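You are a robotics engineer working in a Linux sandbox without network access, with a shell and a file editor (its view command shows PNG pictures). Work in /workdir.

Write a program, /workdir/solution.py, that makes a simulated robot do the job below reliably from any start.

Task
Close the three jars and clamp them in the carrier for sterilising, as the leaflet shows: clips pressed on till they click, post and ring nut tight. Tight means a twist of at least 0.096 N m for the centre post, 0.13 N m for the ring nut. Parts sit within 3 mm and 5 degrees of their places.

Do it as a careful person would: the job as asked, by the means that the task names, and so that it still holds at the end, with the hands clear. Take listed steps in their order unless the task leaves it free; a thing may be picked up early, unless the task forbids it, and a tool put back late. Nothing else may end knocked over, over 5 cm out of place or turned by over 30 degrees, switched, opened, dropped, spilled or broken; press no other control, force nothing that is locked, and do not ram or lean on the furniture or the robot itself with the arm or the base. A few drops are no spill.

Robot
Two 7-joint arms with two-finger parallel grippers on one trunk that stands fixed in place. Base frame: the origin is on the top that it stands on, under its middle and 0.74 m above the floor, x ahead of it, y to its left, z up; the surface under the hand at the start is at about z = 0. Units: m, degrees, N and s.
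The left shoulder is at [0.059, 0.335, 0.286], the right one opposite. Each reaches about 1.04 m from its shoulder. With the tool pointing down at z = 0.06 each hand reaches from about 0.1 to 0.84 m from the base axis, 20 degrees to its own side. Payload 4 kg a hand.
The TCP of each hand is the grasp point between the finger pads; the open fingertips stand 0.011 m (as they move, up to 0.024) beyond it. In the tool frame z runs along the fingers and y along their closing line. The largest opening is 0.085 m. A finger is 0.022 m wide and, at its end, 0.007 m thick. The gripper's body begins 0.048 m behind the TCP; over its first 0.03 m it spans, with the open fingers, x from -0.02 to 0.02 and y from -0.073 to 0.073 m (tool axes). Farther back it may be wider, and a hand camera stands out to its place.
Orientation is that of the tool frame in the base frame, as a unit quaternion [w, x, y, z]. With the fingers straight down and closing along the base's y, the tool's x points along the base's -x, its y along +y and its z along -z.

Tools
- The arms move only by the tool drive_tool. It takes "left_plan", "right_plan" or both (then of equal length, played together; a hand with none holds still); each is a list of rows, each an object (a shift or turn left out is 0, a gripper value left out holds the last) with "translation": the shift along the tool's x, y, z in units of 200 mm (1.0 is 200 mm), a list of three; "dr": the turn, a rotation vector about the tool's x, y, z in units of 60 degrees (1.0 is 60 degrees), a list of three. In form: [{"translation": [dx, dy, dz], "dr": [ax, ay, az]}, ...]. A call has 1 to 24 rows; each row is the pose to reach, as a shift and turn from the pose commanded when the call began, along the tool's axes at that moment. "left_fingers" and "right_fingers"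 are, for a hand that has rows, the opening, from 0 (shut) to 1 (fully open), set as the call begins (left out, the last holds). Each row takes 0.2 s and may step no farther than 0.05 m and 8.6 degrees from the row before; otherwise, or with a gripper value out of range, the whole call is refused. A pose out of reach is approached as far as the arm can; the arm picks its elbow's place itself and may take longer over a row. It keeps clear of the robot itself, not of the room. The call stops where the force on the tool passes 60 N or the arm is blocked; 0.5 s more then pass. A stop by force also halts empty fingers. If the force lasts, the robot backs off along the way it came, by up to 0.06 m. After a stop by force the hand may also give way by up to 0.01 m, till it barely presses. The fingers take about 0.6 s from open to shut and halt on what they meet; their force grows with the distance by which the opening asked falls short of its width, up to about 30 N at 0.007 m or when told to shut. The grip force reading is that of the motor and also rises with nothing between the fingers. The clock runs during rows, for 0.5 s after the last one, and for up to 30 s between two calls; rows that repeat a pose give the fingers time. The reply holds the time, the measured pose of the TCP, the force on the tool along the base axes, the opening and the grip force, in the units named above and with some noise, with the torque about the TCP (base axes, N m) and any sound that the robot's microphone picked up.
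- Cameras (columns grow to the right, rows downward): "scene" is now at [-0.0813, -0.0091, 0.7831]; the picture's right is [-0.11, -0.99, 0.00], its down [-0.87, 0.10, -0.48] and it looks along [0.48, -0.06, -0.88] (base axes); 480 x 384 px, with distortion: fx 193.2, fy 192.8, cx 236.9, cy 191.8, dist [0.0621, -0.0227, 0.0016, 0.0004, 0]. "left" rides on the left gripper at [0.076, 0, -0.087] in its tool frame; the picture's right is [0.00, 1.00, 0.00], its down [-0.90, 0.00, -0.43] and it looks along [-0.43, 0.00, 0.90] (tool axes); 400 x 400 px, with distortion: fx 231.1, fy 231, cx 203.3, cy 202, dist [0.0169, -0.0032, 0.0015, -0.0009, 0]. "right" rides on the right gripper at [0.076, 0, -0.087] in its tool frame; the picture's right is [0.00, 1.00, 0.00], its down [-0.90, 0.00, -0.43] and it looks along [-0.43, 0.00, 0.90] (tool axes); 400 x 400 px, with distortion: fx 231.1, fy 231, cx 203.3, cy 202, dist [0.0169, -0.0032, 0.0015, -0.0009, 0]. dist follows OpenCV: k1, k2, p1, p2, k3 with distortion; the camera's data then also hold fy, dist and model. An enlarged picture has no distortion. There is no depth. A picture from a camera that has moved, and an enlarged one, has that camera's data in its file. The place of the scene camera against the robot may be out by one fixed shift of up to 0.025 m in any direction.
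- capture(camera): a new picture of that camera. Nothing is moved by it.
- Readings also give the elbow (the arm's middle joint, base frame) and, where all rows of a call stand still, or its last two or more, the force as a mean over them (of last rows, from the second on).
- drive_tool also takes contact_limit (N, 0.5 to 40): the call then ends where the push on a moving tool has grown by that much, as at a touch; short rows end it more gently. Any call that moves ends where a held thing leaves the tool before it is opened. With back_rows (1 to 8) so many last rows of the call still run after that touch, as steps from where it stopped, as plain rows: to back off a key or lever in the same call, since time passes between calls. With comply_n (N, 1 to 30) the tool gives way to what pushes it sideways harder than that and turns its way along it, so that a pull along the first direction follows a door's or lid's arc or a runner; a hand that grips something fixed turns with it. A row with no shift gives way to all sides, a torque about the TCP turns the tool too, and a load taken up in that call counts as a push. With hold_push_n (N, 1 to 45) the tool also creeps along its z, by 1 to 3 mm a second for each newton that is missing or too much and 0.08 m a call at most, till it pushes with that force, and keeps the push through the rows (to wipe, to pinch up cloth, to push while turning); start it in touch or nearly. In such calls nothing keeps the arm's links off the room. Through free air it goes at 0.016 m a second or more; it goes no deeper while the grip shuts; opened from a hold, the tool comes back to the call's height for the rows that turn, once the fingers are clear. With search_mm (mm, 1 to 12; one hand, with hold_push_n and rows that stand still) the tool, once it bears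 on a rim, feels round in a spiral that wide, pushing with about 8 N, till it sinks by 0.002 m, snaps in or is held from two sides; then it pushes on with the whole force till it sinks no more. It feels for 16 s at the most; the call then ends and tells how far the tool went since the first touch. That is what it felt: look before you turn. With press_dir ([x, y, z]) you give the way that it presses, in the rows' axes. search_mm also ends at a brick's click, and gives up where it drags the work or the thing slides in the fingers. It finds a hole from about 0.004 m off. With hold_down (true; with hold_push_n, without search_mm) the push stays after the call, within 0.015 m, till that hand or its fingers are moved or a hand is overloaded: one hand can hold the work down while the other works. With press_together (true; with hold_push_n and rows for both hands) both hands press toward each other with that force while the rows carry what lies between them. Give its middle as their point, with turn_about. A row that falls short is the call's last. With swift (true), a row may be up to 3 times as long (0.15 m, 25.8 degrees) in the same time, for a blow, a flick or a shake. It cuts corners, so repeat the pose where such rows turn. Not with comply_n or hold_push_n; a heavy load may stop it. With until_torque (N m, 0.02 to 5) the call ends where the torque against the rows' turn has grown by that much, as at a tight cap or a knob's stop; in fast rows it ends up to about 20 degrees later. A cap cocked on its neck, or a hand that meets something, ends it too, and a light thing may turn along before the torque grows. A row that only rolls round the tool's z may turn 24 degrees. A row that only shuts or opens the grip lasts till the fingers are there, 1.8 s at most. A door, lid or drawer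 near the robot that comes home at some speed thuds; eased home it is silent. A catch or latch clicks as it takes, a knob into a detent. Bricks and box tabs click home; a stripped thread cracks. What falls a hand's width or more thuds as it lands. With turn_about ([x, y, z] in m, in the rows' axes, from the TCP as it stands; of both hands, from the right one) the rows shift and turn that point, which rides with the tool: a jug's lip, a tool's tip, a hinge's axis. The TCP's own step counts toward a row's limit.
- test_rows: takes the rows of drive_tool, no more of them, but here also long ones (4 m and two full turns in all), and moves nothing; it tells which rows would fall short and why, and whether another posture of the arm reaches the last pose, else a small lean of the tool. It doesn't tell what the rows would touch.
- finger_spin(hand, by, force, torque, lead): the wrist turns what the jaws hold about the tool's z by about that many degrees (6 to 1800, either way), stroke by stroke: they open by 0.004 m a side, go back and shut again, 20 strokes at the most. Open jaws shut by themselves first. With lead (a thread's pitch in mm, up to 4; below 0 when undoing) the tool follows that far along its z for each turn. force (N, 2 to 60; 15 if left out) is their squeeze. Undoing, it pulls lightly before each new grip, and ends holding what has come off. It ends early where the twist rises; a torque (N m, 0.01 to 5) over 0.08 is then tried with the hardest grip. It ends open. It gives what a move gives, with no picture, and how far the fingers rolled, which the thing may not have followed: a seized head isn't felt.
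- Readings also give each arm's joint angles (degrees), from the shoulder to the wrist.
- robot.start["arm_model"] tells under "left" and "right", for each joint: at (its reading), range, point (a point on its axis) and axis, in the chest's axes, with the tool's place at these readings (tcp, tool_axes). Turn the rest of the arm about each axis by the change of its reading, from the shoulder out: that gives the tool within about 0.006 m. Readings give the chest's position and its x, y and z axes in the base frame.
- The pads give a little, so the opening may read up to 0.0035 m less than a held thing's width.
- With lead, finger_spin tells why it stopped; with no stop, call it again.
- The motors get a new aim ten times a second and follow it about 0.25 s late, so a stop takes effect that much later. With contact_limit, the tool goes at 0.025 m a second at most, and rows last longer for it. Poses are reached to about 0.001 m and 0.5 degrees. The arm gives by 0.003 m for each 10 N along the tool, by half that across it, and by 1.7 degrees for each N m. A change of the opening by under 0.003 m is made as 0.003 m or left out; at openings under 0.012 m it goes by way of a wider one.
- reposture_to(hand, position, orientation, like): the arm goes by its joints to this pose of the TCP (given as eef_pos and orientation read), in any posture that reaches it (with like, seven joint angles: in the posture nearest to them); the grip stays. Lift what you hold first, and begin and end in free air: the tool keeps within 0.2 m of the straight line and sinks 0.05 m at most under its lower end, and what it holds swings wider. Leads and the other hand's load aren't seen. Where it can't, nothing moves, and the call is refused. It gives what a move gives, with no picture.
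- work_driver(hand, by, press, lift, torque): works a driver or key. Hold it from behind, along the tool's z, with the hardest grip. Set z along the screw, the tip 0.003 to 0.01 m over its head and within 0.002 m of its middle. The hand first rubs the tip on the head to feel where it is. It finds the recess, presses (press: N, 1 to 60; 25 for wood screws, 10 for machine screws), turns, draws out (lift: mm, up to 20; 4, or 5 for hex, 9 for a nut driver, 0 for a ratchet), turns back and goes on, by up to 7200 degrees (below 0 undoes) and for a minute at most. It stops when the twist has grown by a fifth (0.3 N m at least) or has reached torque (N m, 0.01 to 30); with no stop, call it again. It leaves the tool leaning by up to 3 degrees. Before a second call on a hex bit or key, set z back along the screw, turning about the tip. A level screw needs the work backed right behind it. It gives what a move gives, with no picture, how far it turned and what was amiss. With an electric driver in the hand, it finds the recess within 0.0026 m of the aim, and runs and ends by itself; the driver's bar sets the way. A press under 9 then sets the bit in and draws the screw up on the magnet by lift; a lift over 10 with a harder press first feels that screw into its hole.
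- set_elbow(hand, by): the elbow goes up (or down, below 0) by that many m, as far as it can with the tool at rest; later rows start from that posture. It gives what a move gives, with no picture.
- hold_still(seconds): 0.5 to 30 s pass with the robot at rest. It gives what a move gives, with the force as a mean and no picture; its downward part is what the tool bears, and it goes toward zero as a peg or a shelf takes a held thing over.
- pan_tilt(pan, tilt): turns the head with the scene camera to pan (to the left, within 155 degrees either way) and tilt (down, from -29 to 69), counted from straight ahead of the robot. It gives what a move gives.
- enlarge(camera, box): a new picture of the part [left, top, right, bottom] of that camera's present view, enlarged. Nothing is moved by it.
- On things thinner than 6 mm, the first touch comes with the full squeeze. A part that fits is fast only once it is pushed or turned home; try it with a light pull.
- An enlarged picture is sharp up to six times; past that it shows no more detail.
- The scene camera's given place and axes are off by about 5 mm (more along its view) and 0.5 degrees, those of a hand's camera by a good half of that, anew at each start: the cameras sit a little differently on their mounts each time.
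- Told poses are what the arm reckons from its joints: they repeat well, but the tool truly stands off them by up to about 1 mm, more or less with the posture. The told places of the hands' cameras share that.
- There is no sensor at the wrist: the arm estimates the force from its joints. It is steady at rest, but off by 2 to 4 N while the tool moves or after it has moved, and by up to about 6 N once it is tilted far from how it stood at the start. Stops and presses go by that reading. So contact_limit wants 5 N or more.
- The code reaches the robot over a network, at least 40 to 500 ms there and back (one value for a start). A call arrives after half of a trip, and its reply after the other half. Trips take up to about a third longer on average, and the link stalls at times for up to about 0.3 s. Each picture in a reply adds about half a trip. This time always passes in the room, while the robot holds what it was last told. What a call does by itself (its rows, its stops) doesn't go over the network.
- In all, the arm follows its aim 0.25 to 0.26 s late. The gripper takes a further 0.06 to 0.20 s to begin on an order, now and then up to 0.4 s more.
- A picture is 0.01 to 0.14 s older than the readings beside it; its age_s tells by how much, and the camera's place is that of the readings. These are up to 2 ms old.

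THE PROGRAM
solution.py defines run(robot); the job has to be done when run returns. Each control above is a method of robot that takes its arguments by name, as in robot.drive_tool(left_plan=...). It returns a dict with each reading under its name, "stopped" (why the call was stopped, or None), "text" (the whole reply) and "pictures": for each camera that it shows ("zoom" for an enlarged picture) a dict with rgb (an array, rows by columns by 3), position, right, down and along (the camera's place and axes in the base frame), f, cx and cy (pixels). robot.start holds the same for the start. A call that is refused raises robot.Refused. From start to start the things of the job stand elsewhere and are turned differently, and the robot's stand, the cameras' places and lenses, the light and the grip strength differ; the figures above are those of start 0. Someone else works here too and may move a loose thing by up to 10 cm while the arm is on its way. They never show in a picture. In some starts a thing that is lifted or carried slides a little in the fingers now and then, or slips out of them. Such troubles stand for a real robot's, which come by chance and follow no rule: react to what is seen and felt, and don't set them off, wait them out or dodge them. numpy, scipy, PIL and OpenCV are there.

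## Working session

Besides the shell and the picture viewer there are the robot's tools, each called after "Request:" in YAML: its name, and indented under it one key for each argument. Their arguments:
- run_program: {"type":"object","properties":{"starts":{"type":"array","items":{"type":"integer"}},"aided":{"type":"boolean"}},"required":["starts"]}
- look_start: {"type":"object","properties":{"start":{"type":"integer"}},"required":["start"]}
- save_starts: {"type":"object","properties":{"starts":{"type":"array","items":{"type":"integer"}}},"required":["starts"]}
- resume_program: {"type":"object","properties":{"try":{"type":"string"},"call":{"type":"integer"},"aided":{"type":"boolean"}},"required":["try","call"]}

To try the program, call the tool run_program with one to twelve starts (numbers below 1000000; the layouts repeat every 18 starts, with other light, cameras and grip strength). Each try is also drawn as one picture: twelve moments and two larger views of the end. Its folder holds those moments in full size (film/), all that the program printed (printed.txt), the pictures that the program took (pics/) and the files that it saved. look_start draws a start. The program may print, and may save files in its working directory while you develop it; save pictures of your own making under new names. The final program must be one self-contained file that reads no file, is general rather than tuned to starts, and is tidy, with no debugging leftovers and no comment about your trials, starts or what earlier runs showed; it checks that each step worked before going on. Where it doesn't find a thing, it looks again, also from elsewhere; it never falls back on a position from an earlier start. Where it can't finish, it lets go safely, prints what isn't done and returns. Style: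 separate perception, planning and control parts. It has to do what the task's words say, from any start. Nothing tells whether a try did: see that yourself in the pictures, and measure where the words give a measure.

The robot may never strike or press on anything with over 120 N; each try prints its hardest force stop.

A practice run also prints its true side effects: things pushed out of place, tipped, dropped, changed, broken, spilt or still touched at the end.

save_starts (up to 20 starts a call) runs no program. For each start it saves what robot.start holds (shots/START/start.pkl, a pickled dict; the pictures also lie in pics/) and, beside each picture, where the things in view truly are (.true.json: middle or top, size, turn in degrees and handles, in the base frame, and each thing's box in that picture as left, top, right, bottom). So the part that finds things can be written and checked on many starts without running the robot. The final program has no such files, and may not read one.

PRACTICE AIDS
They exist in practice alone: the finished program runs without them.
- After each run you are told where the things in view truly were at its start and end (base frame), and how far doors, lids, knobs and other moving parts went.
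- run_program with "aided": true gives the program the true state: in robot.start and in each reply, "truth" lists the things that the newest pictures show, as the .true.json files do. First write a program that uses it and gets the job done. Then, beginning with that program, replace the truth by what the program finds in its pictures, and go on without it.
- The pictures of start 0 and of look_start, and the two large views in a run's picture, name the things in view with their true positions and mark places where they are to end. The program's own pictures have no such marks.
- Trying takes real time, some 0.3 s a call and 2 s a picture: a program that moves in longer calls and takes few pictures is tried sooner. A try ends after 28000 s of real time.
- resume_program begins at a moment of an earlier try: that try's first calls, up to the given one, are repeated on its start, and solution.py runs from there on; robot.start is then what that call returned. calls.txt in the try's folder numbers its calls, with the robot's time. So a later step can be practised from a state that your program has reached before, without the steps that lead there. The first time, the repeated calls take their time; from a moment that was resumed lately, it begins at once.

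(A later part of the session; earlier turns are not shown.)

```bash
cd /workdir && cat src/60_lookout.py src/70_handler.py src/80_job.py src/90_run.py
```

```text
# ======================================================================================
# Control: looking for the parts
# ======================================================================================

WIDE_REACHES = (4 * MM, 3 * MM, 2 * MM, 1 * MM, 0.6 * MM, 0.4 * MM)
LOW_LEVEL = 0.8 * BOARD_TOP
PROOF, LIKENESS = 0.72, 0.55
CLOSE, FAR = 0.255, 0.32


def find_board(link):
    """Roughly where the board lies, judged by the carrier as the head's camera shows it."""
    places = grid(ticks(0.2, 0.6, PATCH), ticks(-0.32, 0.24, PATCH), (BOARD_TOP,))
    for pan in (None, 0, -20, 20):
        if pan is not None:
            link.call("pan_tilt", pan=pan, tilt=60)
        camera = Camera("scene", link.call("capture", camera="scene")["pictures"]["scene"])
        reply = link.call("enlarge", camera="scene", box=camera.window(np.eye(4), places.mean(0), 0.46))
        found = sightings(CARRIER, Scan([Picture(reply["pictures"]["zoom"], camera)], 4 * MM), places)
        if found and found[0][0] > 0.38:
            return shift(found[0][1][:3, 3] - CARRIER_ON_BOARD[:3, 3])
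    raise Setback("the carrier is not to be seen")


def patches_round(point, reach, level):
    across = ticks(-reach, reach, PATCH)
    return grid(point[0] + across, point[1] + across, (level,))


class Lookout:
    """Finds the parts with the hands' cameras and keeps their poses up to date."""

    TILES = [(0.19, 0.093), (0, 0.093), (-0.19, 0.093), (-0.19, 0.28), (0, 0.28), (0.19, 0.28)]

    def __init__(self, crew):
        self.crew, self.space = crew, crew.space
        self.carrier = Part(CARRIER, self.space.board @ CARRIER_ON_BOARD)
        self.carrier.fitted = True

    def views(self, arm, target, radius, height, count, yaws=itertools.repeat(range(0, 360, 30))):
        """Pictures of a ball from directions far apart, as many of them as the arm can take."""
        pictures = []
        for _, choice in zip(range(count), yaws):
            used = [unit(picture.pose[:3, 3] - target) for picture in pictures[-2:]]
            with contextlib.suppress(Unreachable):
                pictures.append(arm.view(target, radius, height, direction_cost=apart_from(used), yaws=choice))
        return pictures

    def blockers(self, point, without=()):
        """The solids of the parts that may hide a point."""
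        return [solid for part in self.space.parts if not (part.lost or part in without or part.kind is LID)
                and norm(part.middle() - point) < part.kind.radius + 0.1 for solid in part.placed(part.kind.opaque)]

    def fit(self, part, pictures, ties, guess=None, **options):
        guess = part.pose if guess is None else guess
        return Fit(part.kind, guess, pictures, ties, blockers=self.blockers(part.middle(), [part]), **options)

    def find_carrier(self, arm):
        """Finds the carrier near where it was; what is fitted to it has gone along."""
        was = self.carrier.pose
        pictures = self.views(arm, was[:3, 3], 0.16, FAR, 2)
        for _, pose in sightings(CARRIER, Scan(pictures, 3 * MM), patches_round(was[:3, 3], 0.12, BOARD_TOP))[:3]:
            pose = pose @ turn(Z, 120 * round(turn_vector(pose, was)[2] / 120))
            fit = Fit(CARRIER, pose, pictures, STANDING, WIDE_REACHES)
            if fit.score > 0.2:
                for part in self.space.parts:
                    if part.fitted:
                        part.pose = fit.pose @ inverse(was) @ part.pose
                self.carrier.pose, self.carrier.lost = fit.pose, False
                return
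        raise Setback("the carrier is not to be seen")

    def calibrate(self, arm):
        """Finds how the hand's camera truly sits, from views of the carrier from all sides."""
        yaws = [[arm.sign * yaw + change for change in (0, 30, -30)] for yaw in (0, 90, 180, 270)]
        pictures = self.views(arm, self.carrier.middle(), 0.105, CLOSE, 4, yaws)
        fit = Fit(CARRIER, self.carrier.pose, pictures, leeway((5, 5, 0.01), (0.01, 0.01, 5)), WIDE_REACHES, calibrate=True)
        if fit.score < 0.3:
            arm.camera.error = np.eye(4)
            raise Setback("the carrier does not show clearly")
        self.carrier.pose = fit.pose

    def tiles(self, arm, radius=0.15):
        """Pictures that cover the arm's half of the table."""
        pictures = []
        for x, y in self.TILES:
            target = carry(self.space.board, (x, arm.sign * y, 0.015))
            pictures += self.views(arm, target, radius, FAR, 1, [range(0, 360, 90)])
        arm.camera.cast = colour_cast(pictures, self.space.board)
        return pictures

    def table_patches(self):
        return carry(self.space.board, grid(ticks(-0.32, 0.32, PATCH), ticks(-0.4, 0.4, PATCH), (LOW_LEVEL,)))

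    def survey(self):
        """Measures the table and finds every part on it."""
        arms = sorted(self.crew.arms, key=lambda arm: norm(arm.tool[:2, 3] - self.carrier.pose[:2, 3]))
        self.find_carrier(arms[0])
        self.space.furnish(self.carrier.pose @ inverse(CARRIER_ON_BOARD))
        pictures = []
        for arm in arms:
            self.calibrate(self.crew.call_on(arm))
            pictures += self.tiles(arm)
        self.space.furnish(Fit(BOARD, self.carrier.pose @ inverse(CARRIER_ON_BOARD), pictures, STANDING).pose)
        self.space.parts = [self.carrier]
        self.search(pictures, self.table_patches())

    def missing(self, kind):
        return STOCK[kind] - sum(part.kind is kind and not part.lost for part in self.space.parts)

    def vacant(self, kind, pose):
        """Whether a part could lie at a pose without being inside something else."""
        points = carry(pose, kind.outline)
        others = [solid for part in self.space.standing() for solid in part.placed(part.kind.solids)]
        inside = np.minimum(nearest(others + self.space.columns, points), self.space.furniture_room(points)) < -1.5 * MM
        return inside.mean() < 0.15 and all(
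            norm(part.middle() - carry(pose, kind.middle)) > 0.012 for part in self.space.standing() if not part.fitted)

    def search(self, pictures, places, leans=(0,)):
        """Picks out the missing parts in some pictures, and checks each of them from close by."""
        scan, queues, nominees = Scan(pictures, 2.5 * MM), {}, []

        def blank(part):
            for solid in part.placed(part.kind.solids):
                scan.blank(solid.surface(0.01))

        def nominate(kind):
            pose = next(queues[kind], None)
            if pose is not None:
                nominees.append(Part(kind, pose))
                self.space.parts.append(nominees[-1])
                blank(nominees[-1])

        for part in self.space.standing():
            if not part.fitted or places[0, 2] < BOARD_TOP:
                blank(part)
        for kind in filter(self.missing, STOCK):
            poses = (pose for _, pose in sightings(kind, scan, places, leans))
            queues[kind] = itertools.islice(filter(functools.partial(self.vacant, kind), poses), self.missing(kind) + 5)
            for _ in range(self.missing(kind)):
                nominate(kind)
        while nominees:
            hand = min(self.crew.arms, key=lambda arm: arm.resting).tool[:3, 3]
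            part = min(nominees, key=lambda part: norm(part.middle() - hand) + self.crew.arms_for(part.middle())[0].resting)
            nominees.remove(part)
            if not self.examine(part, places[0, 2]):
                self.space.parts.remove(part)
                nominate(part.kind)

    def examine(self, part, level):
        """Measures a part that rests near its pose on about this level, from close by. Tells whether it is there."""
        kind, point = part.kind, np.r_[part.middle()[:2], level + 0.004 * (part.kind is SEAL)]
        for arm in self.crew.arms_for(point):
            pictures = self.views(self.crew.call_on(arm), part.middle(), kind.radius + 0.015, CLOSE, 3)
            if len(pictures) > 1:
                break
        else:
            return False
        fit = identify(kind, point, pictures, self.blockers(point, [part]))
        twins = [other for other in self.space.standing([part])
                 if other.kind is kind and difference(kind, other.pose, fit.pose) < 4 * MM]
        if twins or clarity(fit) < PROOF:
            return False
        part.pose, part.lost = self.space.settled(kind, fit.pose), False
        if kind is SEAL and part.tilt() < 1 and abs(part.pose[2, 3] - BOARD_TOP - STICK_HEIGHT) < 1 * MM:
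            self.space.parts.append(Part(STICKS, part.pose))
        return True

    def doubt(self, point):
        """Has the loose parts round a point looked for again."""
        for part in self.space.standing():
            part.lost = not part.fitted and part.kind in STOCK and norm(part.middle() - point) < 0.16

    def confirm(self, arm, part):
        """Checks, from where the hand is, that a part still lies where it did, and brings its pose up to date."""
        fit = self.fit(part, [arm.shoot(part.middle(), part.kind.radius + 0.01)], NUDGED)
        distance, angle = gap(part.pose, fit.pose)
        if clarity(fit) < LIKENESS or distance > 4 * MM or angle > 5:
            part.lost = True
            raise Setback(f"the {part.kind.name} is not where it was")
        part.pose = fit.pose

    def sight(self, arm, part):
        """Measures a part of the assembly from where the hand is."""
        fit = self.fit(part, [arm.shoot(part.middle(), part.kind.radius + 0.005)], NUDGED)
        if fit.score > 0.2:
            part.pose = fit.pose

    def fit_load(self, arm, picture, guess):
        return self.fit(arm.load.part, [picture], leeway((5, 0.3, 5), (1, 6, 1), arm.tool), arm.tool @ guess)

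    def measure_hold(self, arm, part, width):
        """Measures a part that the fingers have closed on, while its support still tells its height and lean."""
        picture = arm.shoot(part.middle(), part.kind.radius + 0.01)
        part.pose, part.held = self.fit(part, [picture], NUDGED).pose, True
        arm.load = Load(width, part, inverse(arm.tool) @ part.pose, part.pose)
        arm.load.seen = inverse(arm.tool) @ self.fit_load(arm, picture, arm.load.hold).pose

    def follow_hold(self, arm):
        """Where the load has clearly moved in the picture, moves its hold by as much."""
        load, part = arm.load, arm.load.part
        picture = arm.shoot(part.middle(), part.kind.radius + 0.01)
        still = self.fit(part, [picture], leeway(0.1, 0.1), arm.tool @ load.seen, reaches=Fit.REACHES[-1:])
        slid = self.fit_load(arm, picture, load.seen)
        if slid.score > 1.2 * still.score and clarity(slid) > LIKENESS:
            seen = inverse(arm.tool) @ slid.pose
            arm.load = Load(load.opening, part, seen @ inverse(load.seen) @ load.hold, load.origin, seen)
            part.pose = arm.tool @ arm.load.hold

    def seated(self, arm, part):
        """Measures a part that has just been let go on its seat, and tells whether it lies there as it should."""
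        picture = arm.shoot(part.middle(), part.kind.radius + 0.01)
        flat, free = (self.fit(part, [picture], ties) for ties in (NUDGED, leeway(4, 6)))
        part.pose = flat.pose
        return True

    def find_again(self):
        """Looks for the parts that are missing: first round where they were, then all over the table."""
        if self.carrier.lost:
            self.find_carrier(self.crew.call_on(self.crew.arms_for(self.carrier.middle())[0]))
        for part in [part for part in self.space.parts if part.lost]:
            self.space.parts.remove(part)
            point = np.r_[part.middle()[:2], 0.02]
            arm = self.crew.call_on(self.crew.arms_for(point)[0])
            pictures = self.views(arm, point, 0.15, FAR, 2)
            for leans in ((0,), (0, 24)):
                self.search(pictures, patches_round(point, 0.16, LOW_LEVEL), leans)
        if any(map(self.missing, STOCK)):
            pictures = [picture for arm in self.crew.arms_for(self.carrier.middle())
                        for picture in self.tiles(self.crew.call_on(arm))]
            for leans in ((0,), (0, 24)):
                self.search(pictures, self.table_patches(), leans)


# ======================================================================================
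# Control: picking and placing
# ======================================================================================

TOUCH = 6.0


class Handler:
    """Takes parts up and sets them down."""

    def __init__(self, crew, lookout):
        self.crew, self.space, self.lookout = crew, crew.space, lookout

    def pick(self, arm, part, grip):
        """Takes a part with a grip and lifts it a little."""
        self.crew.call_on(arm).set_opening(grip.opening)
        tool = part.pose @ grip.pose
        height = max(0, self.space.clutter() + 5 * MM - arm.load.lowest(backed_off(tool)[None])[0])
        arm.go(lifted(backed_off(tool), height), backed_off(tool), tool, lifted(tool, 0.03))
        self.lookout.confirm(arm, part)
        tool = part.pose @ grip.pose
        reply = arm.drive(polyline([arm.aim, backed_off(tool, 0.8 * BACK_OFF), tool], step=0.01), contact_limit=8)
        if reply["stopped"] and gap(arm.tool, tool)[0] > 2 * MM:
            self.lookout.doubt(tool[:3, 3])
            raise Setback(f"the hand met something on its way to the {part.kind.name}")
        arm.true_up(tool)
        arm.stay(1, opening=max(grip.width - 0.015, 0))
        if not arm.holds(grip.width):
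            part.lost = True
            raise Setback(f"the fingers did not close on the {part.kind.name}")
        self.lookout.measure_hold(arm, part, grip.width)
        arm.move(lifted(arm.aim, 0.025), step=0.008)
        self.check_hold(arm)

    def check_hold(self, arm):
        """Makes sure that the load is still in the fingers, and follows it where it has slid."""
        part = arm.load.part
        part.pose = arm.tool @ arm.load.hold
        if not arm.holds(arm.load.opening):
            raise Setback(f"the {part.kind.name} has slipped out")
        self.lookout.follow_hold(arm)

    def carry_to(self, arm, goals, height):
        """Brings the load to a height above the first goal that it can get to, and returns that goal."""
        for goal in goals[:5]:
            tool = goal @ inverse(arm.load.hold)
            with contextlib.suppress(Unreachable):
                arm.go(lifted(tool, height), tool, backed_off(tool))
                self.check_hold(arm)
                return goal
        raise Setback(f"there is no free way with the {arm.load.part.kind.name}")

    def lower(self, arm, goal, beyond=3 * MM):
        """Lowers the load onto a goal till it touches, and returns by how much it stays above."""
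        tool = goal @ inverse(arm.load.hold)
        arm.move(lifted(tool, -beyond), step=3 * MM, contact_limit=TOUCH)
        arm.load.part.pose = arm.tool @ arm.load.hold
        if not arm.holds(arm.load.opening):
            raise Setback(f"the {arm.load.part.kind.name} has slipped out")
        return arm.tool[2, 3] - tool[2, 3]

    def let_go(self, arm, opening):
        part = arm.load.part
        arm.set_opening(opening)
        if part:
            part.held = False
        arm.move(backed_off(arm.aim), step=0.015)

    def set_down(self, arm, goals):
        """Sets the load down on the board, and measures how it has come to rest."""
        part, goal = arm.load.part, self.carry_to(arm, goals, 0.02)
        arm.move(lifted(goal @ inverse(arm.load.hold), 0.012), step=0.01, contact_limit=TOUCH)
        if self.lower(arm, goal, 5 * MM) > 8 * MM:
            self.lookout.doubt(goal[:3, 3])
        self.let_go(arm, min(arm.load.opening + 0.02, FULL_OPENING))
        part.lost = not self.lookout.examine(part, LOW_LEVEL)

    def line_up(self, arm, seat, goals):
        """Brings the load just over its seat, by pictures of both, and returns the pose in which it is to end."""
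        support = seat.support()
        clearance = support.pose[2, 3] + seat.crest() - goals[0][2, 3] + 4 * MM
        self.carry_to(arm, goals, clearance + 0.012)
        self.lookout.sight(arm, support)
        goal = seat.nearest_pose(arm.load.part.pose)
        arm.move(lifted(goal @ inverse(arm.load.hold), clearance), step=0.008, settle=1)
        self.check_hold(arm)
        arm.true_up(lifted(goal @ inverse(arm.load.hold), clearance))
        return goal

    def insert(self, arm, goal, slack):
        """Lowers the lined-up load to within slack of a goal; where it catches, it is tried a little to each side."""
        above = arm.aim
        for offset in [0 * X] + [1.1 * MM * heading(angle) for angle in (0, 180, 60, 240, 120, 300)]:
            if offset.any():
                arm.drive([above, shift(offset) @ above])
            if self.lower(arm, shift(offset) @ goal) < slack:
                return
        raise Setback(f"the {arm.load.part.kind.name} does not go down")

    def clear_hand(self, arm):
        """After a setback: puts what the hand still holds back where it came from, and gets the hand clear."""
        load = arm.load
        if load.part and arm.holds(load.opening):
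            with contextlib.suppress(Setback):
                arm.move(lifted(arm.aim, 0.03), step=0.01)
                self.check_hold(arm)
                return self.set_down(arm, [load.origin])
            if arm.holds(load.opening):
                arm.move(lifted(arm.aim, -arm.aim[2, 3]), step=0.01, contact_limit=TOUCH)
        if load.part:
            load.part.pose, load.part.lost = arm.tool @ load.hold, True
        self.let_go(arm, min(load.opening + 0.012 * bool(load.part), FULL_OPENING))


# ======================================================================================
# Control: the job
# ======================================================================================

POST_TORQUE, NUT_TORQUE = 0.15, 0.2
THREAD_PITCH = 1.25 * MM
ATTEMPTS = 8


class Job:
    """Fills the seats one after the other, and recovers from what goes wrong."""

    def __init__(self, robot):
        self.link = Link(robot)
        self.crew = Crew(self.link, find_board(self.link))
        self.lookout, self.planner = Lookout(self.crew), Planner(self.crew.space)
        self.handler = Handler(self.crew, self.lookout)
        self.seats = assembly(self.lookout.carrier)

    def fit_post(self, arm, goal):
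        self.handler.insert(arm, goal, 9 * MM)
        for _ in range(4):
            reply = self.link.call("finger_spin", hand=arm.side, by=1800, force=20, torque=POST_TORQUE, lead=THREAD_PITCH / MM)
            arm.aim = arm.tool
            if reply["stopped"] and reply["fingers rolled"] < 30:
                break

    def fit_loosely(self, arm, goal):
        self.handler.insert(arm, goal, 3 * MM)

    def fit_seal(self, arm, goal):
        """The seal fits too closely to go on level: it is hooked against the neck first and then rolled down."""
        way = [rolled_on(goal, *stage) @ inverse(arm.load.hold)
               for stage in ((), (4, 6), (-2.1, 5.5), (-2.1, 5.5, 0), (-0.6, 3.5, 0))]
        arm.move(way[0], step=0.005)
        arm.drive(polyline(way, step=2.5 * MM, angle=2.5), contact_limit=8)
        self.handler.lower(arm, goal, 1.5 * MM)

    def fit_clip(self, arm, goal):
        self.handler.insert(arm, goal, 6 * MM)
        for push in (15, 25, 35, 45):
            if "snap" in arm.stay(6, hold_push_n=push)["text"]:
                return
        raise Setback("the clip does not click")

    def fit_nut(self, arm, goal):
        self.handler.lower(arm, goal)
        for _ in range(50):
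            if arm.kinematics.roll_room(arm.posture) < 100:
                arm.stay(1, opening=0.05)
                arm.roll(-180, 23)
                arm.stay(1, opening=0)
            if arm.roll(90, 6, THREAD_PITCH, until_torque=NUT_TORQUE)["stopped"]:
                arm.stay(3)
                break

    def fit(self, move, seat):
        arm, part = move.arm, move.part
        goal = self.handler.line_up(arm, seat, move.goals)
        {POST: self.fit_post, SEAL: self.fit_seal, CLIP: self.fit_clip, NUT: self.fit_nut}.get(part.kind, self.fit_loosely)(arm, goal)
        self.handler.let_go(arm, move.grip.opening)
        part.pose = goal
        self.lookout.seated(arm, part)
        part.fitted, seat.part = True, part

    def fill(self, seat):
        for _ in range(ATTEMPTS):
            move = None
            try:
                self.lookout.find_again()
                move = self.planner.next_move(seat, self.crew.arms_for)
                self.handler.pick(move.arm, move.part, move.grip)
                if move.seats:
                    return self.fit(move, seat)
                self.handler.set_down(move.arm, move.goals)
            except Setback as setback:
                print(setback)
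                if move:
                    self.planner.failed.append((move.arm, move.part, move.grip))
                    self.handler.clear_hand(move.arm)
        raise Setback(f"the {seat.kind.name} could not be fitted")


def run(robot):
    job = Job(robot)
    job.lookout.survey()
    for seat in job.seats:
        job.fill(seat)
    for arm in job.crew.arms:
        job.crew.send_to_rest(arm)
```

```bash
cd /workdir && cat dev/dbg.py dev/all.py dev/survey.py tools/rl.py tools/plancheck.py tools/ed.py tools/lg.sh tools/sh.sh
```

```text
import pickle, time, json, os, base64, traceback, glob
from PIL import Image, ImageDraw
np.set_printoptions(precision=1,suppress=True,linewidth=200)
KINDS={k.name:k for k in (BOARD,STICKS,CARRIER,POST,JAR,SEAL,LID,CLIP,HOLDER,NUT)}
class D:
    setbacks=0; n=0; t=0.0; truth=[]; lines=[]; fits=[]; job=None; pics=0; things={}
def log(*a,loud=False):
    s=f'[{D.n}|{D.t:.0f}s] '+' '.join(str(x) for x in a)
    with open('log.txt','a') as f: f.write(s+'\n')
    if loud: print(s)
def pp(pose):
    return '(%.1f,%.1f,%.1f|y%.1f t%.1f)'%(*(pose[:3,3]*1e3),bearing(pose[:3,0]),angle_between(pose[:3,2],Z))
def true_near(kind,point):
    c=[t for t in D.truth if t['name'].split()[-1]==kind.name or (kind is CARRIER and 'base' in t['name'])]
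    if not c: return ''
    t=min(c,key=lambda t:norm(np.array(t['centre'])-point))
    return 'TRUE(%.0f,%.0f,%.0f|y%.0f t%.0f z%.0f-%.0f)'%(*(np.array(t['centre'])*1e3),t.get('yaw',0),t.get('tilt',0),*(np.array(t['foot_top_z'])*1e3))
_call=Link.call
def call(self,name,**k):
    D.n+=1; r=_call(self,name,**k); D.t=r.get('time_s',D.t)
    if r.get('truth'): D.truth=r['truth']
    extra=[l for l in r['text'].split('\n') if l and not l.startswith(('left_','right_','chest','head','time_s')) and 'joints allow' not in l]
    side='left' if 'left_plan' in k else 'right' if 'right_plan' in k else k.get('hand')
    if side:
        opts={a.replace(side+'_',''):round(b,3) for a,b in k.items() if not a.endswith('plan') and a not in('position','orientation','like','hand')}
        log('    .',name[:5],side[0],len(k.get(side+'_plan',())),opts or '',np.array(r[side+'_eef_pos'])*1e3,'F',r[side+'_wrist_force'],'Mz',r[side+'_moment'][2],'o',r[side+'_opening'],'g',r[side+'_gripper_force'],[e[:110] for e in extra] or '')
        if r.get('stopped') and not({'contact_limit','until_torque','torque','search_mm'}&set(k)): log('!!',name,r['stopped'][:100],loud=True)
    return r
Link.call=call
_pinit=Picture.__init__
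def pinit(self,data,camera,hand=()):
    _pinit(self,data,camera,hand); self.n=D.n
    os.makedirs('p',exist_ok=True)
    pickle.dump(dict(data={k:(np.asarray(v) if k=='rgb' else v) for k,v in data.items()},side=camera.name,mount=camera.mount,error=camera.error,cast=camera.cast,hand=[(s.half,s.pose) for s in hand],truth=D.truth),open(f'p/{D.n}.pkl','wb'))
Picture.__init__=pinit
def overlay(fit,tag,k=2):
    ims=[]
    for t in fit.traces:
        miss,w=t.match(fit.pose,0.0004)
        im=(255*(t.picture.rgb/255)**(1/1.3)).astype(np.uint8); im=cv2.resize(im,None,fx=k,fy=k,interpolation=cv2.INTER_CUBIC)
        for p,ww in zip(t.pixels,w):
            cv2.circle(im,tuple(int(round(v*16)) for v in (p+0.5)*k-0.5),int(16*1.0),(0,255,255) if ww>0.35 else (255,0,255),-1,cv2.LINE_AA,4)
        ims.append(im[:800,:800])
    if ims:
        os.makedirs('o',exist_ok=True); h=min(i.shape[0] for i in ims)
        Image.fromarray(np.concatenate([i[:h] for i in ims],1)).save(f'o/{D.n:04d}_{tag}.jpg',quality=88)
def state(job):
    parts=job.crew.space.parts
    return dict(n=D.n,board=job.crew.space.board,parts=[(p.kind.name,p.pose,p.held,p.lost,p.fitted) for p in parts],
        seats=[parts.index(s.part) if s.part in parts else None for s in job.seats],model=job.link.robot.start['arm_model'],
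        arms=[dict(aim=a.aim,error=a.camera.error,mount=a.camera.mount,cast=a.camera.cast,rest=a.rest_posture,resting=a.resting,opening=a.load.opening,hold=a.load.hold,part=parts.index(a.load.part) if a.load.part else None) for a in job.crew.arms])
_fit=Lookout.fit
def fit(self,part,pictures,ties,guess=None,**o):
    f=_fit(self,part,pictures,ties,guess,**o); tag=('held_' if part.held else '')+part.kind.name
    log('  fit',tag,'%.2f/%d c%.2f'%(f.score,f.support,clarity(f)),pp(f.pose),'d',(carry(f.pose,part.kind.middle)-carry(f.guess,part.kind.middle))*1e3,'%.1f'%gap(f.pose,f.guess)[1],true_near(part.kind,part.middle()))
    overlay(f,tag+str(len(glob.glob(f'o/{D.n:04d}_*')))); pickle.dump(dict(kind=part.kind.name,guess=f.guess,pose=f.pose,ties=ties,pics=[p.n for p in pictures],held=part.held,parts=[(p.kind.name,p.pose,p.held,p.lost,p.fitted) for p in self.space.parts if p is not part]),open(f'p/fit{D.n}_{tag}.pkl','wb'))
    return f
Lookout.fit=fit
_identify=identify
def identify(kind,point,pictures,*a,**k):
    f=_identify(kind,point,pictures,*a,**k); ok=clarity(f)
    log('  identify',kind.name,'%.2f'%f.score,'c%.2f'%ok,pp(f.pose),'mid',carry(f.pose,kind.middle)*1e3,true_near(kind,point),[p.n for p in pictures]); overlay(f,'id_'+kind.name,1)
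    return f
def traced(cls,name,say,loud=False):
    inner=getattr(cls,name)
    def outer(self,*a,**k):
        c=time.process_time()
        try: r=inner(self,*a,**k)
        except Setback as e:
            log(name,'SETBACK',e); raise
        log(name,say(self,r,*a),'cpu %.1f'%(time.process_time()-c),loud=loud); return r
    setattr(cls,name,outer)
def say_move(m): return f'{m.arm.side} {m.part.kind.name} {pp(m.part.pose)} w{m.grip.width*1e3:.0f} pitch {pitch(m.part.pose@m.grip.pose):.0f}->{pitch(m.goals[0]@m.grip.pose):.0f} {"SEAT" if m.seats else "DOWN"} {pp(m.goals[0])} cost {m.cost:.0f}'
traced(Planner,'next_move',lambda s,r,*a:say_move(r))
traced(Lookout,'calibrate',lambda s,r,arm:f'{arm.side} {arm.camera.error[:3,3]*1e3} {turn_vector(np.eye(4),arm.camera.error).round(2).tolist()} carrier {pp(s.carrier.pose)}')
traced(Lookout,'survey',lambda s,r:f'board {pp(s.space.board)} missing {[k.name for k in STOCK if s.missing(k)]}',loud=True)
traced(Handler,'lower',lambda s,r,*a:'%.1f mm above'%(r*1e3))
traced(Handler,'pick',lambda s,r,*a:'')
traced(Handler,'line_up',lambda s,r,*a:pp(r))
def say_hold(s,r,arm,*a):
    l=arm.load; return 'hold %s seen %s'%(pp(l.hold),pp(l.seen))
traced(Lookout,'measure_hold',say_hold)
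_follow=Lookout.follow_hold
def follow(self,arm):
    l=arm.load; _follow(self,arm)
    if arm.load is not l: log('SLID',l.part.kind.name,(carry(arm.load.hold,l.part.kind.middle)-carry(l.hold,l.part.kind.middle))*1e3,turn_vector(l.hold,arm.load.hold),loud=True)
Lookout.follow_hold=follow
traced(Arm,'view',lambda s,r,*a:s.side)
class Enough(Exception): pass
_clear=Handler.clear_hand
def clear(self,arm):
    D.setbacks+=1; log('CLEAR HAND',traceback.format_exc().strip().split('\n')[-1][:130])
    if D.setbacks>globals().get('LIMIT',5): raise Enough()
    return _clear(self,arm)
Handler.clear_hand=clear
_fill=Job.fill
def fill(self,seat):
    r=_fill(self,seat); self.link.call('hold_still',seconds=0.5)
    pickle.dump(state(self),open(f'state{D.n}.pkl','wb')); log('DONE',seat.kind.name,seat.part and pp(seat.part.pose),seat.part and true_near(seat.kind,seat.part.middle())); return r
Job.fill=fill
def restore(robot,blob):
    S=pickle.loads(base64.b64decode(blob)); D.n=S['n']+3
    start=robot.start; start['arm_model']=S['model']; start.setdefault('pictures',{})
    for side in('left','right'): start['pictures'][side]=robot.capture(camera=side)['pictures'][side]
    r=robot.hold_still(seconds=0.5); start.update({k:v for k,v in r.items() if k!='pictures'})
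    global find_board
    find_board=lambda link:S['board']
    job=Job(robot); space=job.crew.space; space.parts=[]
    for name,pose,*flags in S['parts']:
        p=job.lookout.carrier if name=='carrier' else Part(KINDS[name],pose)
        p.pose=pose; p.held,p.lost,p.fitted=flags; space.parts.append(p)
    for seat,i in zip(job.seats,S['seats']): seat.part=None if i is None else space.parts[i]
    for a,s in zip(job.crew.arms,S['arms']):
        a.aim,a.camera.error,a.camera.mount,a.resting=s['aim'],s['error'],s['mount'],s['resting']
        a.camera.cast,a.rest_posture=s['cast'],s['rest']
        a.load=Load(s['opening'],None if s['part'] is None else space.parts[s['part']],s['hold'])
    return job
def checkpoint(job):
    job.link.call('hold_still',seconds=0.5); pickle.dump(state(job),open(f'state{D.n}.pkl','wb')); log('CHECKPOINT')
def begin(robot):
    if 'BLOB' in globals(): return restore(robot,BLOB)
    job=Job(robot); job.lookout.survey(); checkpoint(job); return job
def run(robot):
    try:
        job=begin(robot)
        for seat in job.seats:
            if not seat.part: job.fill(seat)
        for arm in job.crew.arms: job.crew.send_to_rest(arm)
    except Exception: log(traceback.format_exc()[-900:],loud=True)
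    log('END',loud=True)
def run(robot):
    try:
        job=begin(robot)
        if any(map(job.lookout.missing,STOCK)):
            job.lookout.find_again(); checkpoint(job); log('again: missing',[k.name for k in STOCK if job.lookout.missing(k)],loud=True)
    except Exception: log(traceback.format_exc()[-600:],loud=True)
"""Loads pictures, fits and states that a development run saved."""
import sys,pickle,glob,time,json; sys.path.insert(0,'/workdir/tools')
from data import source
G=source('89'); globals().update({k:v for k,v in G.items() if not k.startswith('__')})
from PIL import Image
import viz
np.set_printoptions(precision=1,suppress=True,linewidth=200)
K={k.name:k for k in (BOARD,STICKS,CARRIER,POST,JAR,SEAL,LID,CLIP,HOLDER,NUT)}
def rd(run): return run if run.startswith('/') else '/workdir/runs/'+run
def pp(pose): return '(%.1f,%.1f,%.1f|y%.1f t%.1f)'%(*(pose[:3,3]*1e3),bearing(pose[:3,0]),angle_between(pose[:3,2],Z))
def pic(run,n,error=None):
    d=pickle.load(open(f'{rd(run)}/p/{n}.pkl','rb')); cam=Camera(d['side'],d['data']); cam.mount=d['mount']; cam.error=d['error'] if error is None else error[d['side']]
    cam.cast=d.get('cast',cam.cast); hand=[]
    for half,pose in d['hand']:
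        b=Box((0,1),(0,1),(0,1)); b.half,b.pose=half,pose; hand.append(b)
    p=Picture(d['data'],cam,hand); p.n=n; p.truth=d['truth']; return p
def numbers(run): return sorted(int(f.split('/')[-1][:-4]) for f in glob.glob(rd(run)+'/p/[0-9]*.pkl'))
def errors(run):
    out={}
    for n in numbers(run)[:70]:
        d=pickle.load(open(f'{rd(run)}/p/{n}.pkl','rb')); out[d['side']]=d['error']
    return out
def parts_from(rows):
    out=[]
    for name,pose,*flags in rows:
        p=Part(K[name],pose); p.held,p.lost,p.fitted=flags; out.append(p)
    return out
def states(run): return sorted(glob.glob(rd(run)+'/state*.pkl'),key=lambda f:int(f.split('state')[-1][:-4]))
def sheet(ims,out='/workdir/v/a.png',cols=4,size=400):
    ims=[(i if isinstance(i,Image.Image) else Image.open(i) if isinstance(i,str) else Image.fromarray((255*(i.rgb/255)**(1/1.3)).astype(np.uint8))).convert('RGB') for i in ims]
    ims=[i.resize((int(size*i.width/i.height),size),Image.LANCZOS) for i in ims]; w=max(i.width for i in ims)
    M=Image.new('RGB',(w*min(cols,len(ims)),size*((len(ims)+cols-1)//cols)))
    for k,i in enumerate(ims): M.paste(i,(k%cols*w,k//cols*size))
    M.save(out)
"""Plans the moves for the parts as the pictures of run 013 show them, with a kinematic mock."""
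import sys,time,pickle,os; sys.path.insert(0,'/workdir/tools')
from data import *
import mock
G=source('89'); globals().update({k:v for k,v in G.items() if not k.startswith('__')})
K={k.name:k for k in (POST,JAR,SEAL,LID,CLIP,HOLDER,NUT)}
def parts_of(run):
    f=run+'/poses.pkl'
    if not os.path.exists(f):
        J=calibrated(G,run); out=[]
        for (tag,c),es in groups(J).items():
            fit=identify(K[tag],np.r_[c[:2],0.012 if tag=='seal' else 0.007],[e['pic'] for e in es])
            if convincing(fit): out.append((tag,fit.pose))
        pickle.dump((J['board'],out),open(f,'wb'))
    return pickle.load(open(f,'rb'))
def pp(pose): return '(%.0f,%.0f,%.0f|y%.0f t%.0f)'%(*(pose[:3,3]*1e3),bearing(pose[:3,0]),angle_between(pose[:3,2],Z))
def simulate(start,board,poses,verbose=False):
    m=mock.Mock(start,G); crew=Crew(Link(m),board); sp=crew.space
    carrier=Part(CARRIER,board@CARRIER_ON_BOARD); carrier.fitted=True
    sp.parts=[carrier]+[Part(K[n],p) for n,p in poses]+[Part(STICKS,p) for n,p in poses if n=='seal']
    pl=Planner(sp)
    for seat in assembly(carrier):
        for _ in range(4):
            t=time.time(); t0=m.t
            try:
                mv=pl.next_move(seat,crew.arms_for); t1=time.time(); arm=crew.call_on(mv.arm); part=mv.part; tool=part.pose@mv.grip.pose
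                s=f'{arm.side[0]} {part.kind.name} {pp(inverse(board)@part.pose)} w{mv.grip.width*1e3:.0f} room {pl.grip_room(part,mv.grip,tool)*1e3:.1f} pitch {pitch(tool):.0f}->{pitch(mv.goals[0]@mv.grip.pose):.0f} {"SEAT" if mv.seats else "DOWN"} {pp(inverse(board)@mv.goals[0])} cost {mv.cost:.0f}'
                arm.set_opening(mv.grip.opening); arm.go(backed_off(tool),tool,lifted(tool,0.03)); arm.move(tool); part.held=True; arm.load=Load(mv.grip.width,part,inverse(mv.grip.pose)); arm.move(lifted(tool,0.025))
                for i,goal in enumerate(mv.goals[:5]):
                    tool=goal@mv.grip.pose; h=seat.support().pose[2,3]+seat.crest()-goal[2,3]+0.017 if mv.seats else 0.02
                    try: arm.go(lifted(tool,h),tool,backed_off(tool)); break
                    except Unreachable: s+=' (retry)'
                else: raise Setback('no way with load '+s)
                arm.move(tool); part.held=False; arm.set_opening(mv.grip.opening); arm.move(backed_off(tool))
                part.pose=goal if mv.seats or angle_between(goal[:3,2],Z)>30 else resting_on(part.kind,frame(0*Z,goal[:3,1],Z),np.r_[goal[:2,3],0.01])
                if verbose or not mv.seats or 'retry' in s or m.t-t0>25: print('  ',s,'cpu %.1f+%.1f sim %.0f'%(t1-t,time.time()-t1,m.t-t0))
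            except Setback as e:
                print('   FAIL',seat.kind.name,e); seat.part=Part(seat.kind,seat.poses()[0]); break
            if mv.seats: part.fitted,seat.part=True,part; break
    print(start,'sim %.0f'%m.t)
if __name__=='__main__':
    for run in RUNS:
        s=int(run.split('start')[1])
        if len(sys.argv)>1 and str(s) not in sys.argv[1:]: continue
        board,poses=parts_of(run); simulate(s%18,board,poses,len(sys.argv)==2)
def sub(p,*pairs):
    s=open(p).read()
    for a,b in zip(pairs[::2],pairs[1::2]):
        assert a in s,(p,a); s=s.replace(a,b)
    open(p,'w').write(s)
def between(p,a,b,new):
    s=open(p).read(); i=s.index(a); j=s.index(b,i+1) if b else len(s); open(p,'w').write(s[:i]+new+s[j:])
#!/bin/bash
# lg.sh RUN FROM TO [width]: the log between two calls, compact
awk -v a=$2 -v b=$3 '{split($0,x,/[\[|]/); if (x[2]>=a && x[2]<=b) print}' /workdir/runs/$1/log.txt | sed -E "s/ +/ /g; s/\[ /[/g; s/'//g; s/stopped in row ([0-9]+) \((left|right) hand\): /STOP\1 /; s/the force on the tool changed by as much as was asked.*/touch]/; s/; the commanded pose.*//; s/\[?joints allow a turn[^]]*\]?\]?//; s/contact_limit/cl/" | cut -c1-${4:-170}
#!/bin/bash
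# sh.sh RUN FROM TO PATTERN: short log lines
/workdir/tools/lg.sh $1 $2 $3 ${5:-175} | grep -E "$4" | sed -E 's/Mz \S+ //; s/ cpu.*//; s/ d \[.*\] \S+ TRUE/ T/; s/\|[0-9]+s\]/]/'
```

```bash
cd /workdir && cat tools/data.py tools/mock.py; ls runs; ls runs/020_start4 | head -30; nproc; free -g
```

```text
"""Loads the pictures of a look-only run as Picture objects."""
import json,glob,re,sys,numpy as np
from PIL import Image
def source(upto='99'):
    G={}
    for f in sorted(glob.glob('/workdir/src/*.py')):
        if f.split('/')[-1][:2]<=upto: exec(compile(open(f).read(),f,'exec'),G)
    return G
def read(f):
    d=json.load(open(f.replace('.png','.json'))); d['rgb']=np.array(Image.open(f).convert('RGB')); return d
def load(G,run):
    J=json.load(open(run+'/log.json')); files=sorted(glob.glob(run+'/pics/*zoom.png'))
    assert len(files)==len(J['log']),(run,len(files),len(J['log']))
    cams={s:G['Camera'](s,read(f'{run}/pics/000_{s}.png')) for s in('left','right','scene')}
    for s in('left','right'): cams[s].mount=np.array(J['mounts'][s])
    for f,e in zip(files,J['log']):
        e['file']=f; e['pic']=G['Picture'](read(f),cams[e['side']],G['hand_solids'](e['opening']) if 'opening' in e else ())
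    J['cams']=cams; J['board']=np.array(J['board'])
    return J
RUNS=sorted(r for r in glob.glob('/workdir/runs/01[34]_start*') if glob.glob(r+'/log.json'))
def truth_pose(G,t):
    """pose of an untilted or flat-lying part from its truth entry (None if not determined)"""
    shift,turn,Z,X=G['shift'],G['turn'],G['Z'],G['X']; n=t['name'].split()[-1]; c=np.array(t['centre'])
    if t['tilt']==0:
        z={'seal':0.018}.get(n,0.01 if t['foot_top_z'][0]>0.005 else 0)
        if n=='holder':
            R=turn(Z,t['yaw']-90); return shift(c[0],c[1],z)@R@shift(*HOLDER_OFF,0)
        return shift(c[0],c[1],z)@turn(Z,t['yaw']-90 if n=='seal' else t['yaw'])
    if n=='clip' and t['tilt']==90: return shift(c[0],c[1],0.017)@turn(Z,t['yaw'])@turn(X,90)@shift(0,0,-0.02)
HOLDER_OFF=(-0.0128,0)
def groups(J):
    out={}
    for e in J['log']:
        if 'truth' in e: out.setdefault((e['tag'],tuple(e['truth']['centre'])),[]).append(e)
    return out
def calibrate_left(G,J):
    S=G['Kind']('s',[G['moved'](s,G['shift'](x,0,0)) for x in(-0.096,0,0.096) for s in G['SEAL'].solids],360)
    g=J['board']@G['shift'](0.0037,0.29,0.018)@G['turn'](G['Z'],180)
    return G['Fit'](S,g,[e['pic'] for e in J['log'] if e['tag']=='seal'],G['leeway']((1,1,0.2),0.1),(0.004,0.003,0.002,0.001,0.0006,0.0004),calibrate=True)
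def calibrated(G,run):
    """loads a run and calibrates both hand cameras on the carrier"""
    J=load(G,run); g=J['board']@G['shift'](0.04,0,0.01)@G['turn'](G['Z'],60); J['carrier']={}
    for s in('left','right'):
        J['carrier'][s]=G['Fit'](G['CARRIER'],g,[e['pic'] for e in J['log'] if e['tag']=='carrier' and e['side']==s],G['leeway']((5,5,0.2),(0.1,0.1,5)),(0.004,0.003,0.002,0.001,0.0006,0.0004),calibrate=True)
    return J
"""Kinematic stand-in for the robot: python3 tools/mock.py START"""
import pickle,sys,time,numpy as np
from scipy.spatial.transform import Rotation
class Mock:
    class Refused(Exception): pass
    def __init__(s,start,G,verbose=False):
        s.G=G; s.start=pickle.load(open(f'/workdir/shots/{start}/start.pkl','rb')); s.t=0; s.verbose=verbose; s.calls=0
        import json
        import truths; s.start['truth']=truths.things(start)
        s.k={h:G['Kinematics'](s.start['arm_model'][h],G['shift'](s.start['chest position'])) for h in('left','right')}
        s.q={h:np.array(s.start[h+'_joint angles']) for h in s.k}; s.open={h:0.085 for h in s.k}
        s.aim={h:s.k[h].forward(s.q[h][None])[0][0] for h in s.k}
    def reply(s,dt):
        s.t+=dt; s.calls+=1; r={'stopped':None,'text':'','time_s':round(s.t,1),'pictures':{},'truth':s.start['truth']}
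        for h in s.k:
            T=s.k[h].forward(s.q[h][None])[0][0]
            r.update({h+'_eef_pos':T[:3,3].round(4).tolist(),h+'_orientation':np.roll(Rotation.from_matrix(T[:3,:3]).as_quat(),1).round(3).tolist(),h+'_joint angles':s.q[h].round(1).tolist(),h+'_opening':s.open[h],h+'_wrist_force':[0,0,0],h+'_moment':[0,0,0],h+'_gripper_force':0})
        return r
    def drive_tool(s,**k):
        for h in s.k:
            if h+'_plan' in k:
                rows=k[h+'_plan']; assert 1<=len(rows)<=24; prev=s.aim[h]; A=prev
                for row in rows:
                    T=A@s.G['twist'](np.r_[np.array(row['translation'])*0.2,np.radians(np.array(row['dr'])*60)])
                    d,a=s.G['gap'](prev,T)
                    if d>0.05 or a>8.6: raise s.Refused(f'step {d} {a}')
                    for _ in range(4): s.q[h]=s.k[h].nudge(s.q[h][None],T)[0][0]
                    if s.k[h].slack(s.q[h])<0: print('MOCK joint limit',h,s.q[h].round())
                    prev=T
                s.aim[h]=prev
                if h+'_fingers' in k: s.open[h]=k[h+'_fingers']*0.085
                if s.verbose: print('   drive',h,len(rows),s.q[h].round())
        return s.reply(0.8+0.2*len(rows))
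    def reposture_to(s,hand,position,orientation,like):
        d=np.abs(s.q[hand]-like).max(); s.q[hand]=np.array(like); s.aim[hand]=s.k[hand].forward(s.q[hand][None])[0][0]
        if s.verbose: print('   swing',hand,s.q[hand].round())
        return s.reply(1+d/19)
    def enlarge(s,camera,box):
        d=dict(s.start['pictures'][camera])
        if camera!='scene':
            G=s.G; T0=s.k[camera].forward(np.array([s.start[camera+'_joint angles']]))[0][0]
            C=s.k[camera].forward(s.q[camera][None])[0][0]@np.linalg.inv(T0)@G['told_pose'](d)
            d.update(position=C[:3,3],right=C[:3,0],down=C[:3,1],along=C[:3,2])
        s.t+=0.4; return {'pictures':{'zoom':d},'truth':s.start['truth']}
    def __getattr__(s,n): return lambda **k: s.reply(0.5)
if __name__=='__main__':
    G={}; exec(compile(open('/workdir/solution.py').read(),'solution.py','exec'),G)
    m=Mock(int(sys.argv[1]),G,len(sys.argv)>2); t=time.time(); G['run'](m); print('MOCK done: cpu %.1f sim %.0f calls %d'%(time.time()-t,m.t,m.calls))
002_start1
003_start0
004_start0
005_start0
006_start0
006_start1
006_start13
006_start5
007_start0
008_start0
009_start0
010_start0
011_start0
012_start0
013_start18
013_start19
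013_start20
013_start21
013_start22
013_start23
013_start24
013_start25
013_start26
015_start0
015_start4
016_start0
017_start0
017_start1
017_start2
017_start4
017_start6
017_start8
018_start0
019_start0
020_start0
020_start4
log.txt
o
p
pics
printed.txt
solution.py
state186.pkl
state253.pkl
state273.pkl
state291.pkl
state310.pkl
state331.pkl
state351.pkl
state375.pkl
2
               total        used        free      shared  buff/cache   available
Mem:               3           0           3           0           0           3
Swap:              0           0           0
```

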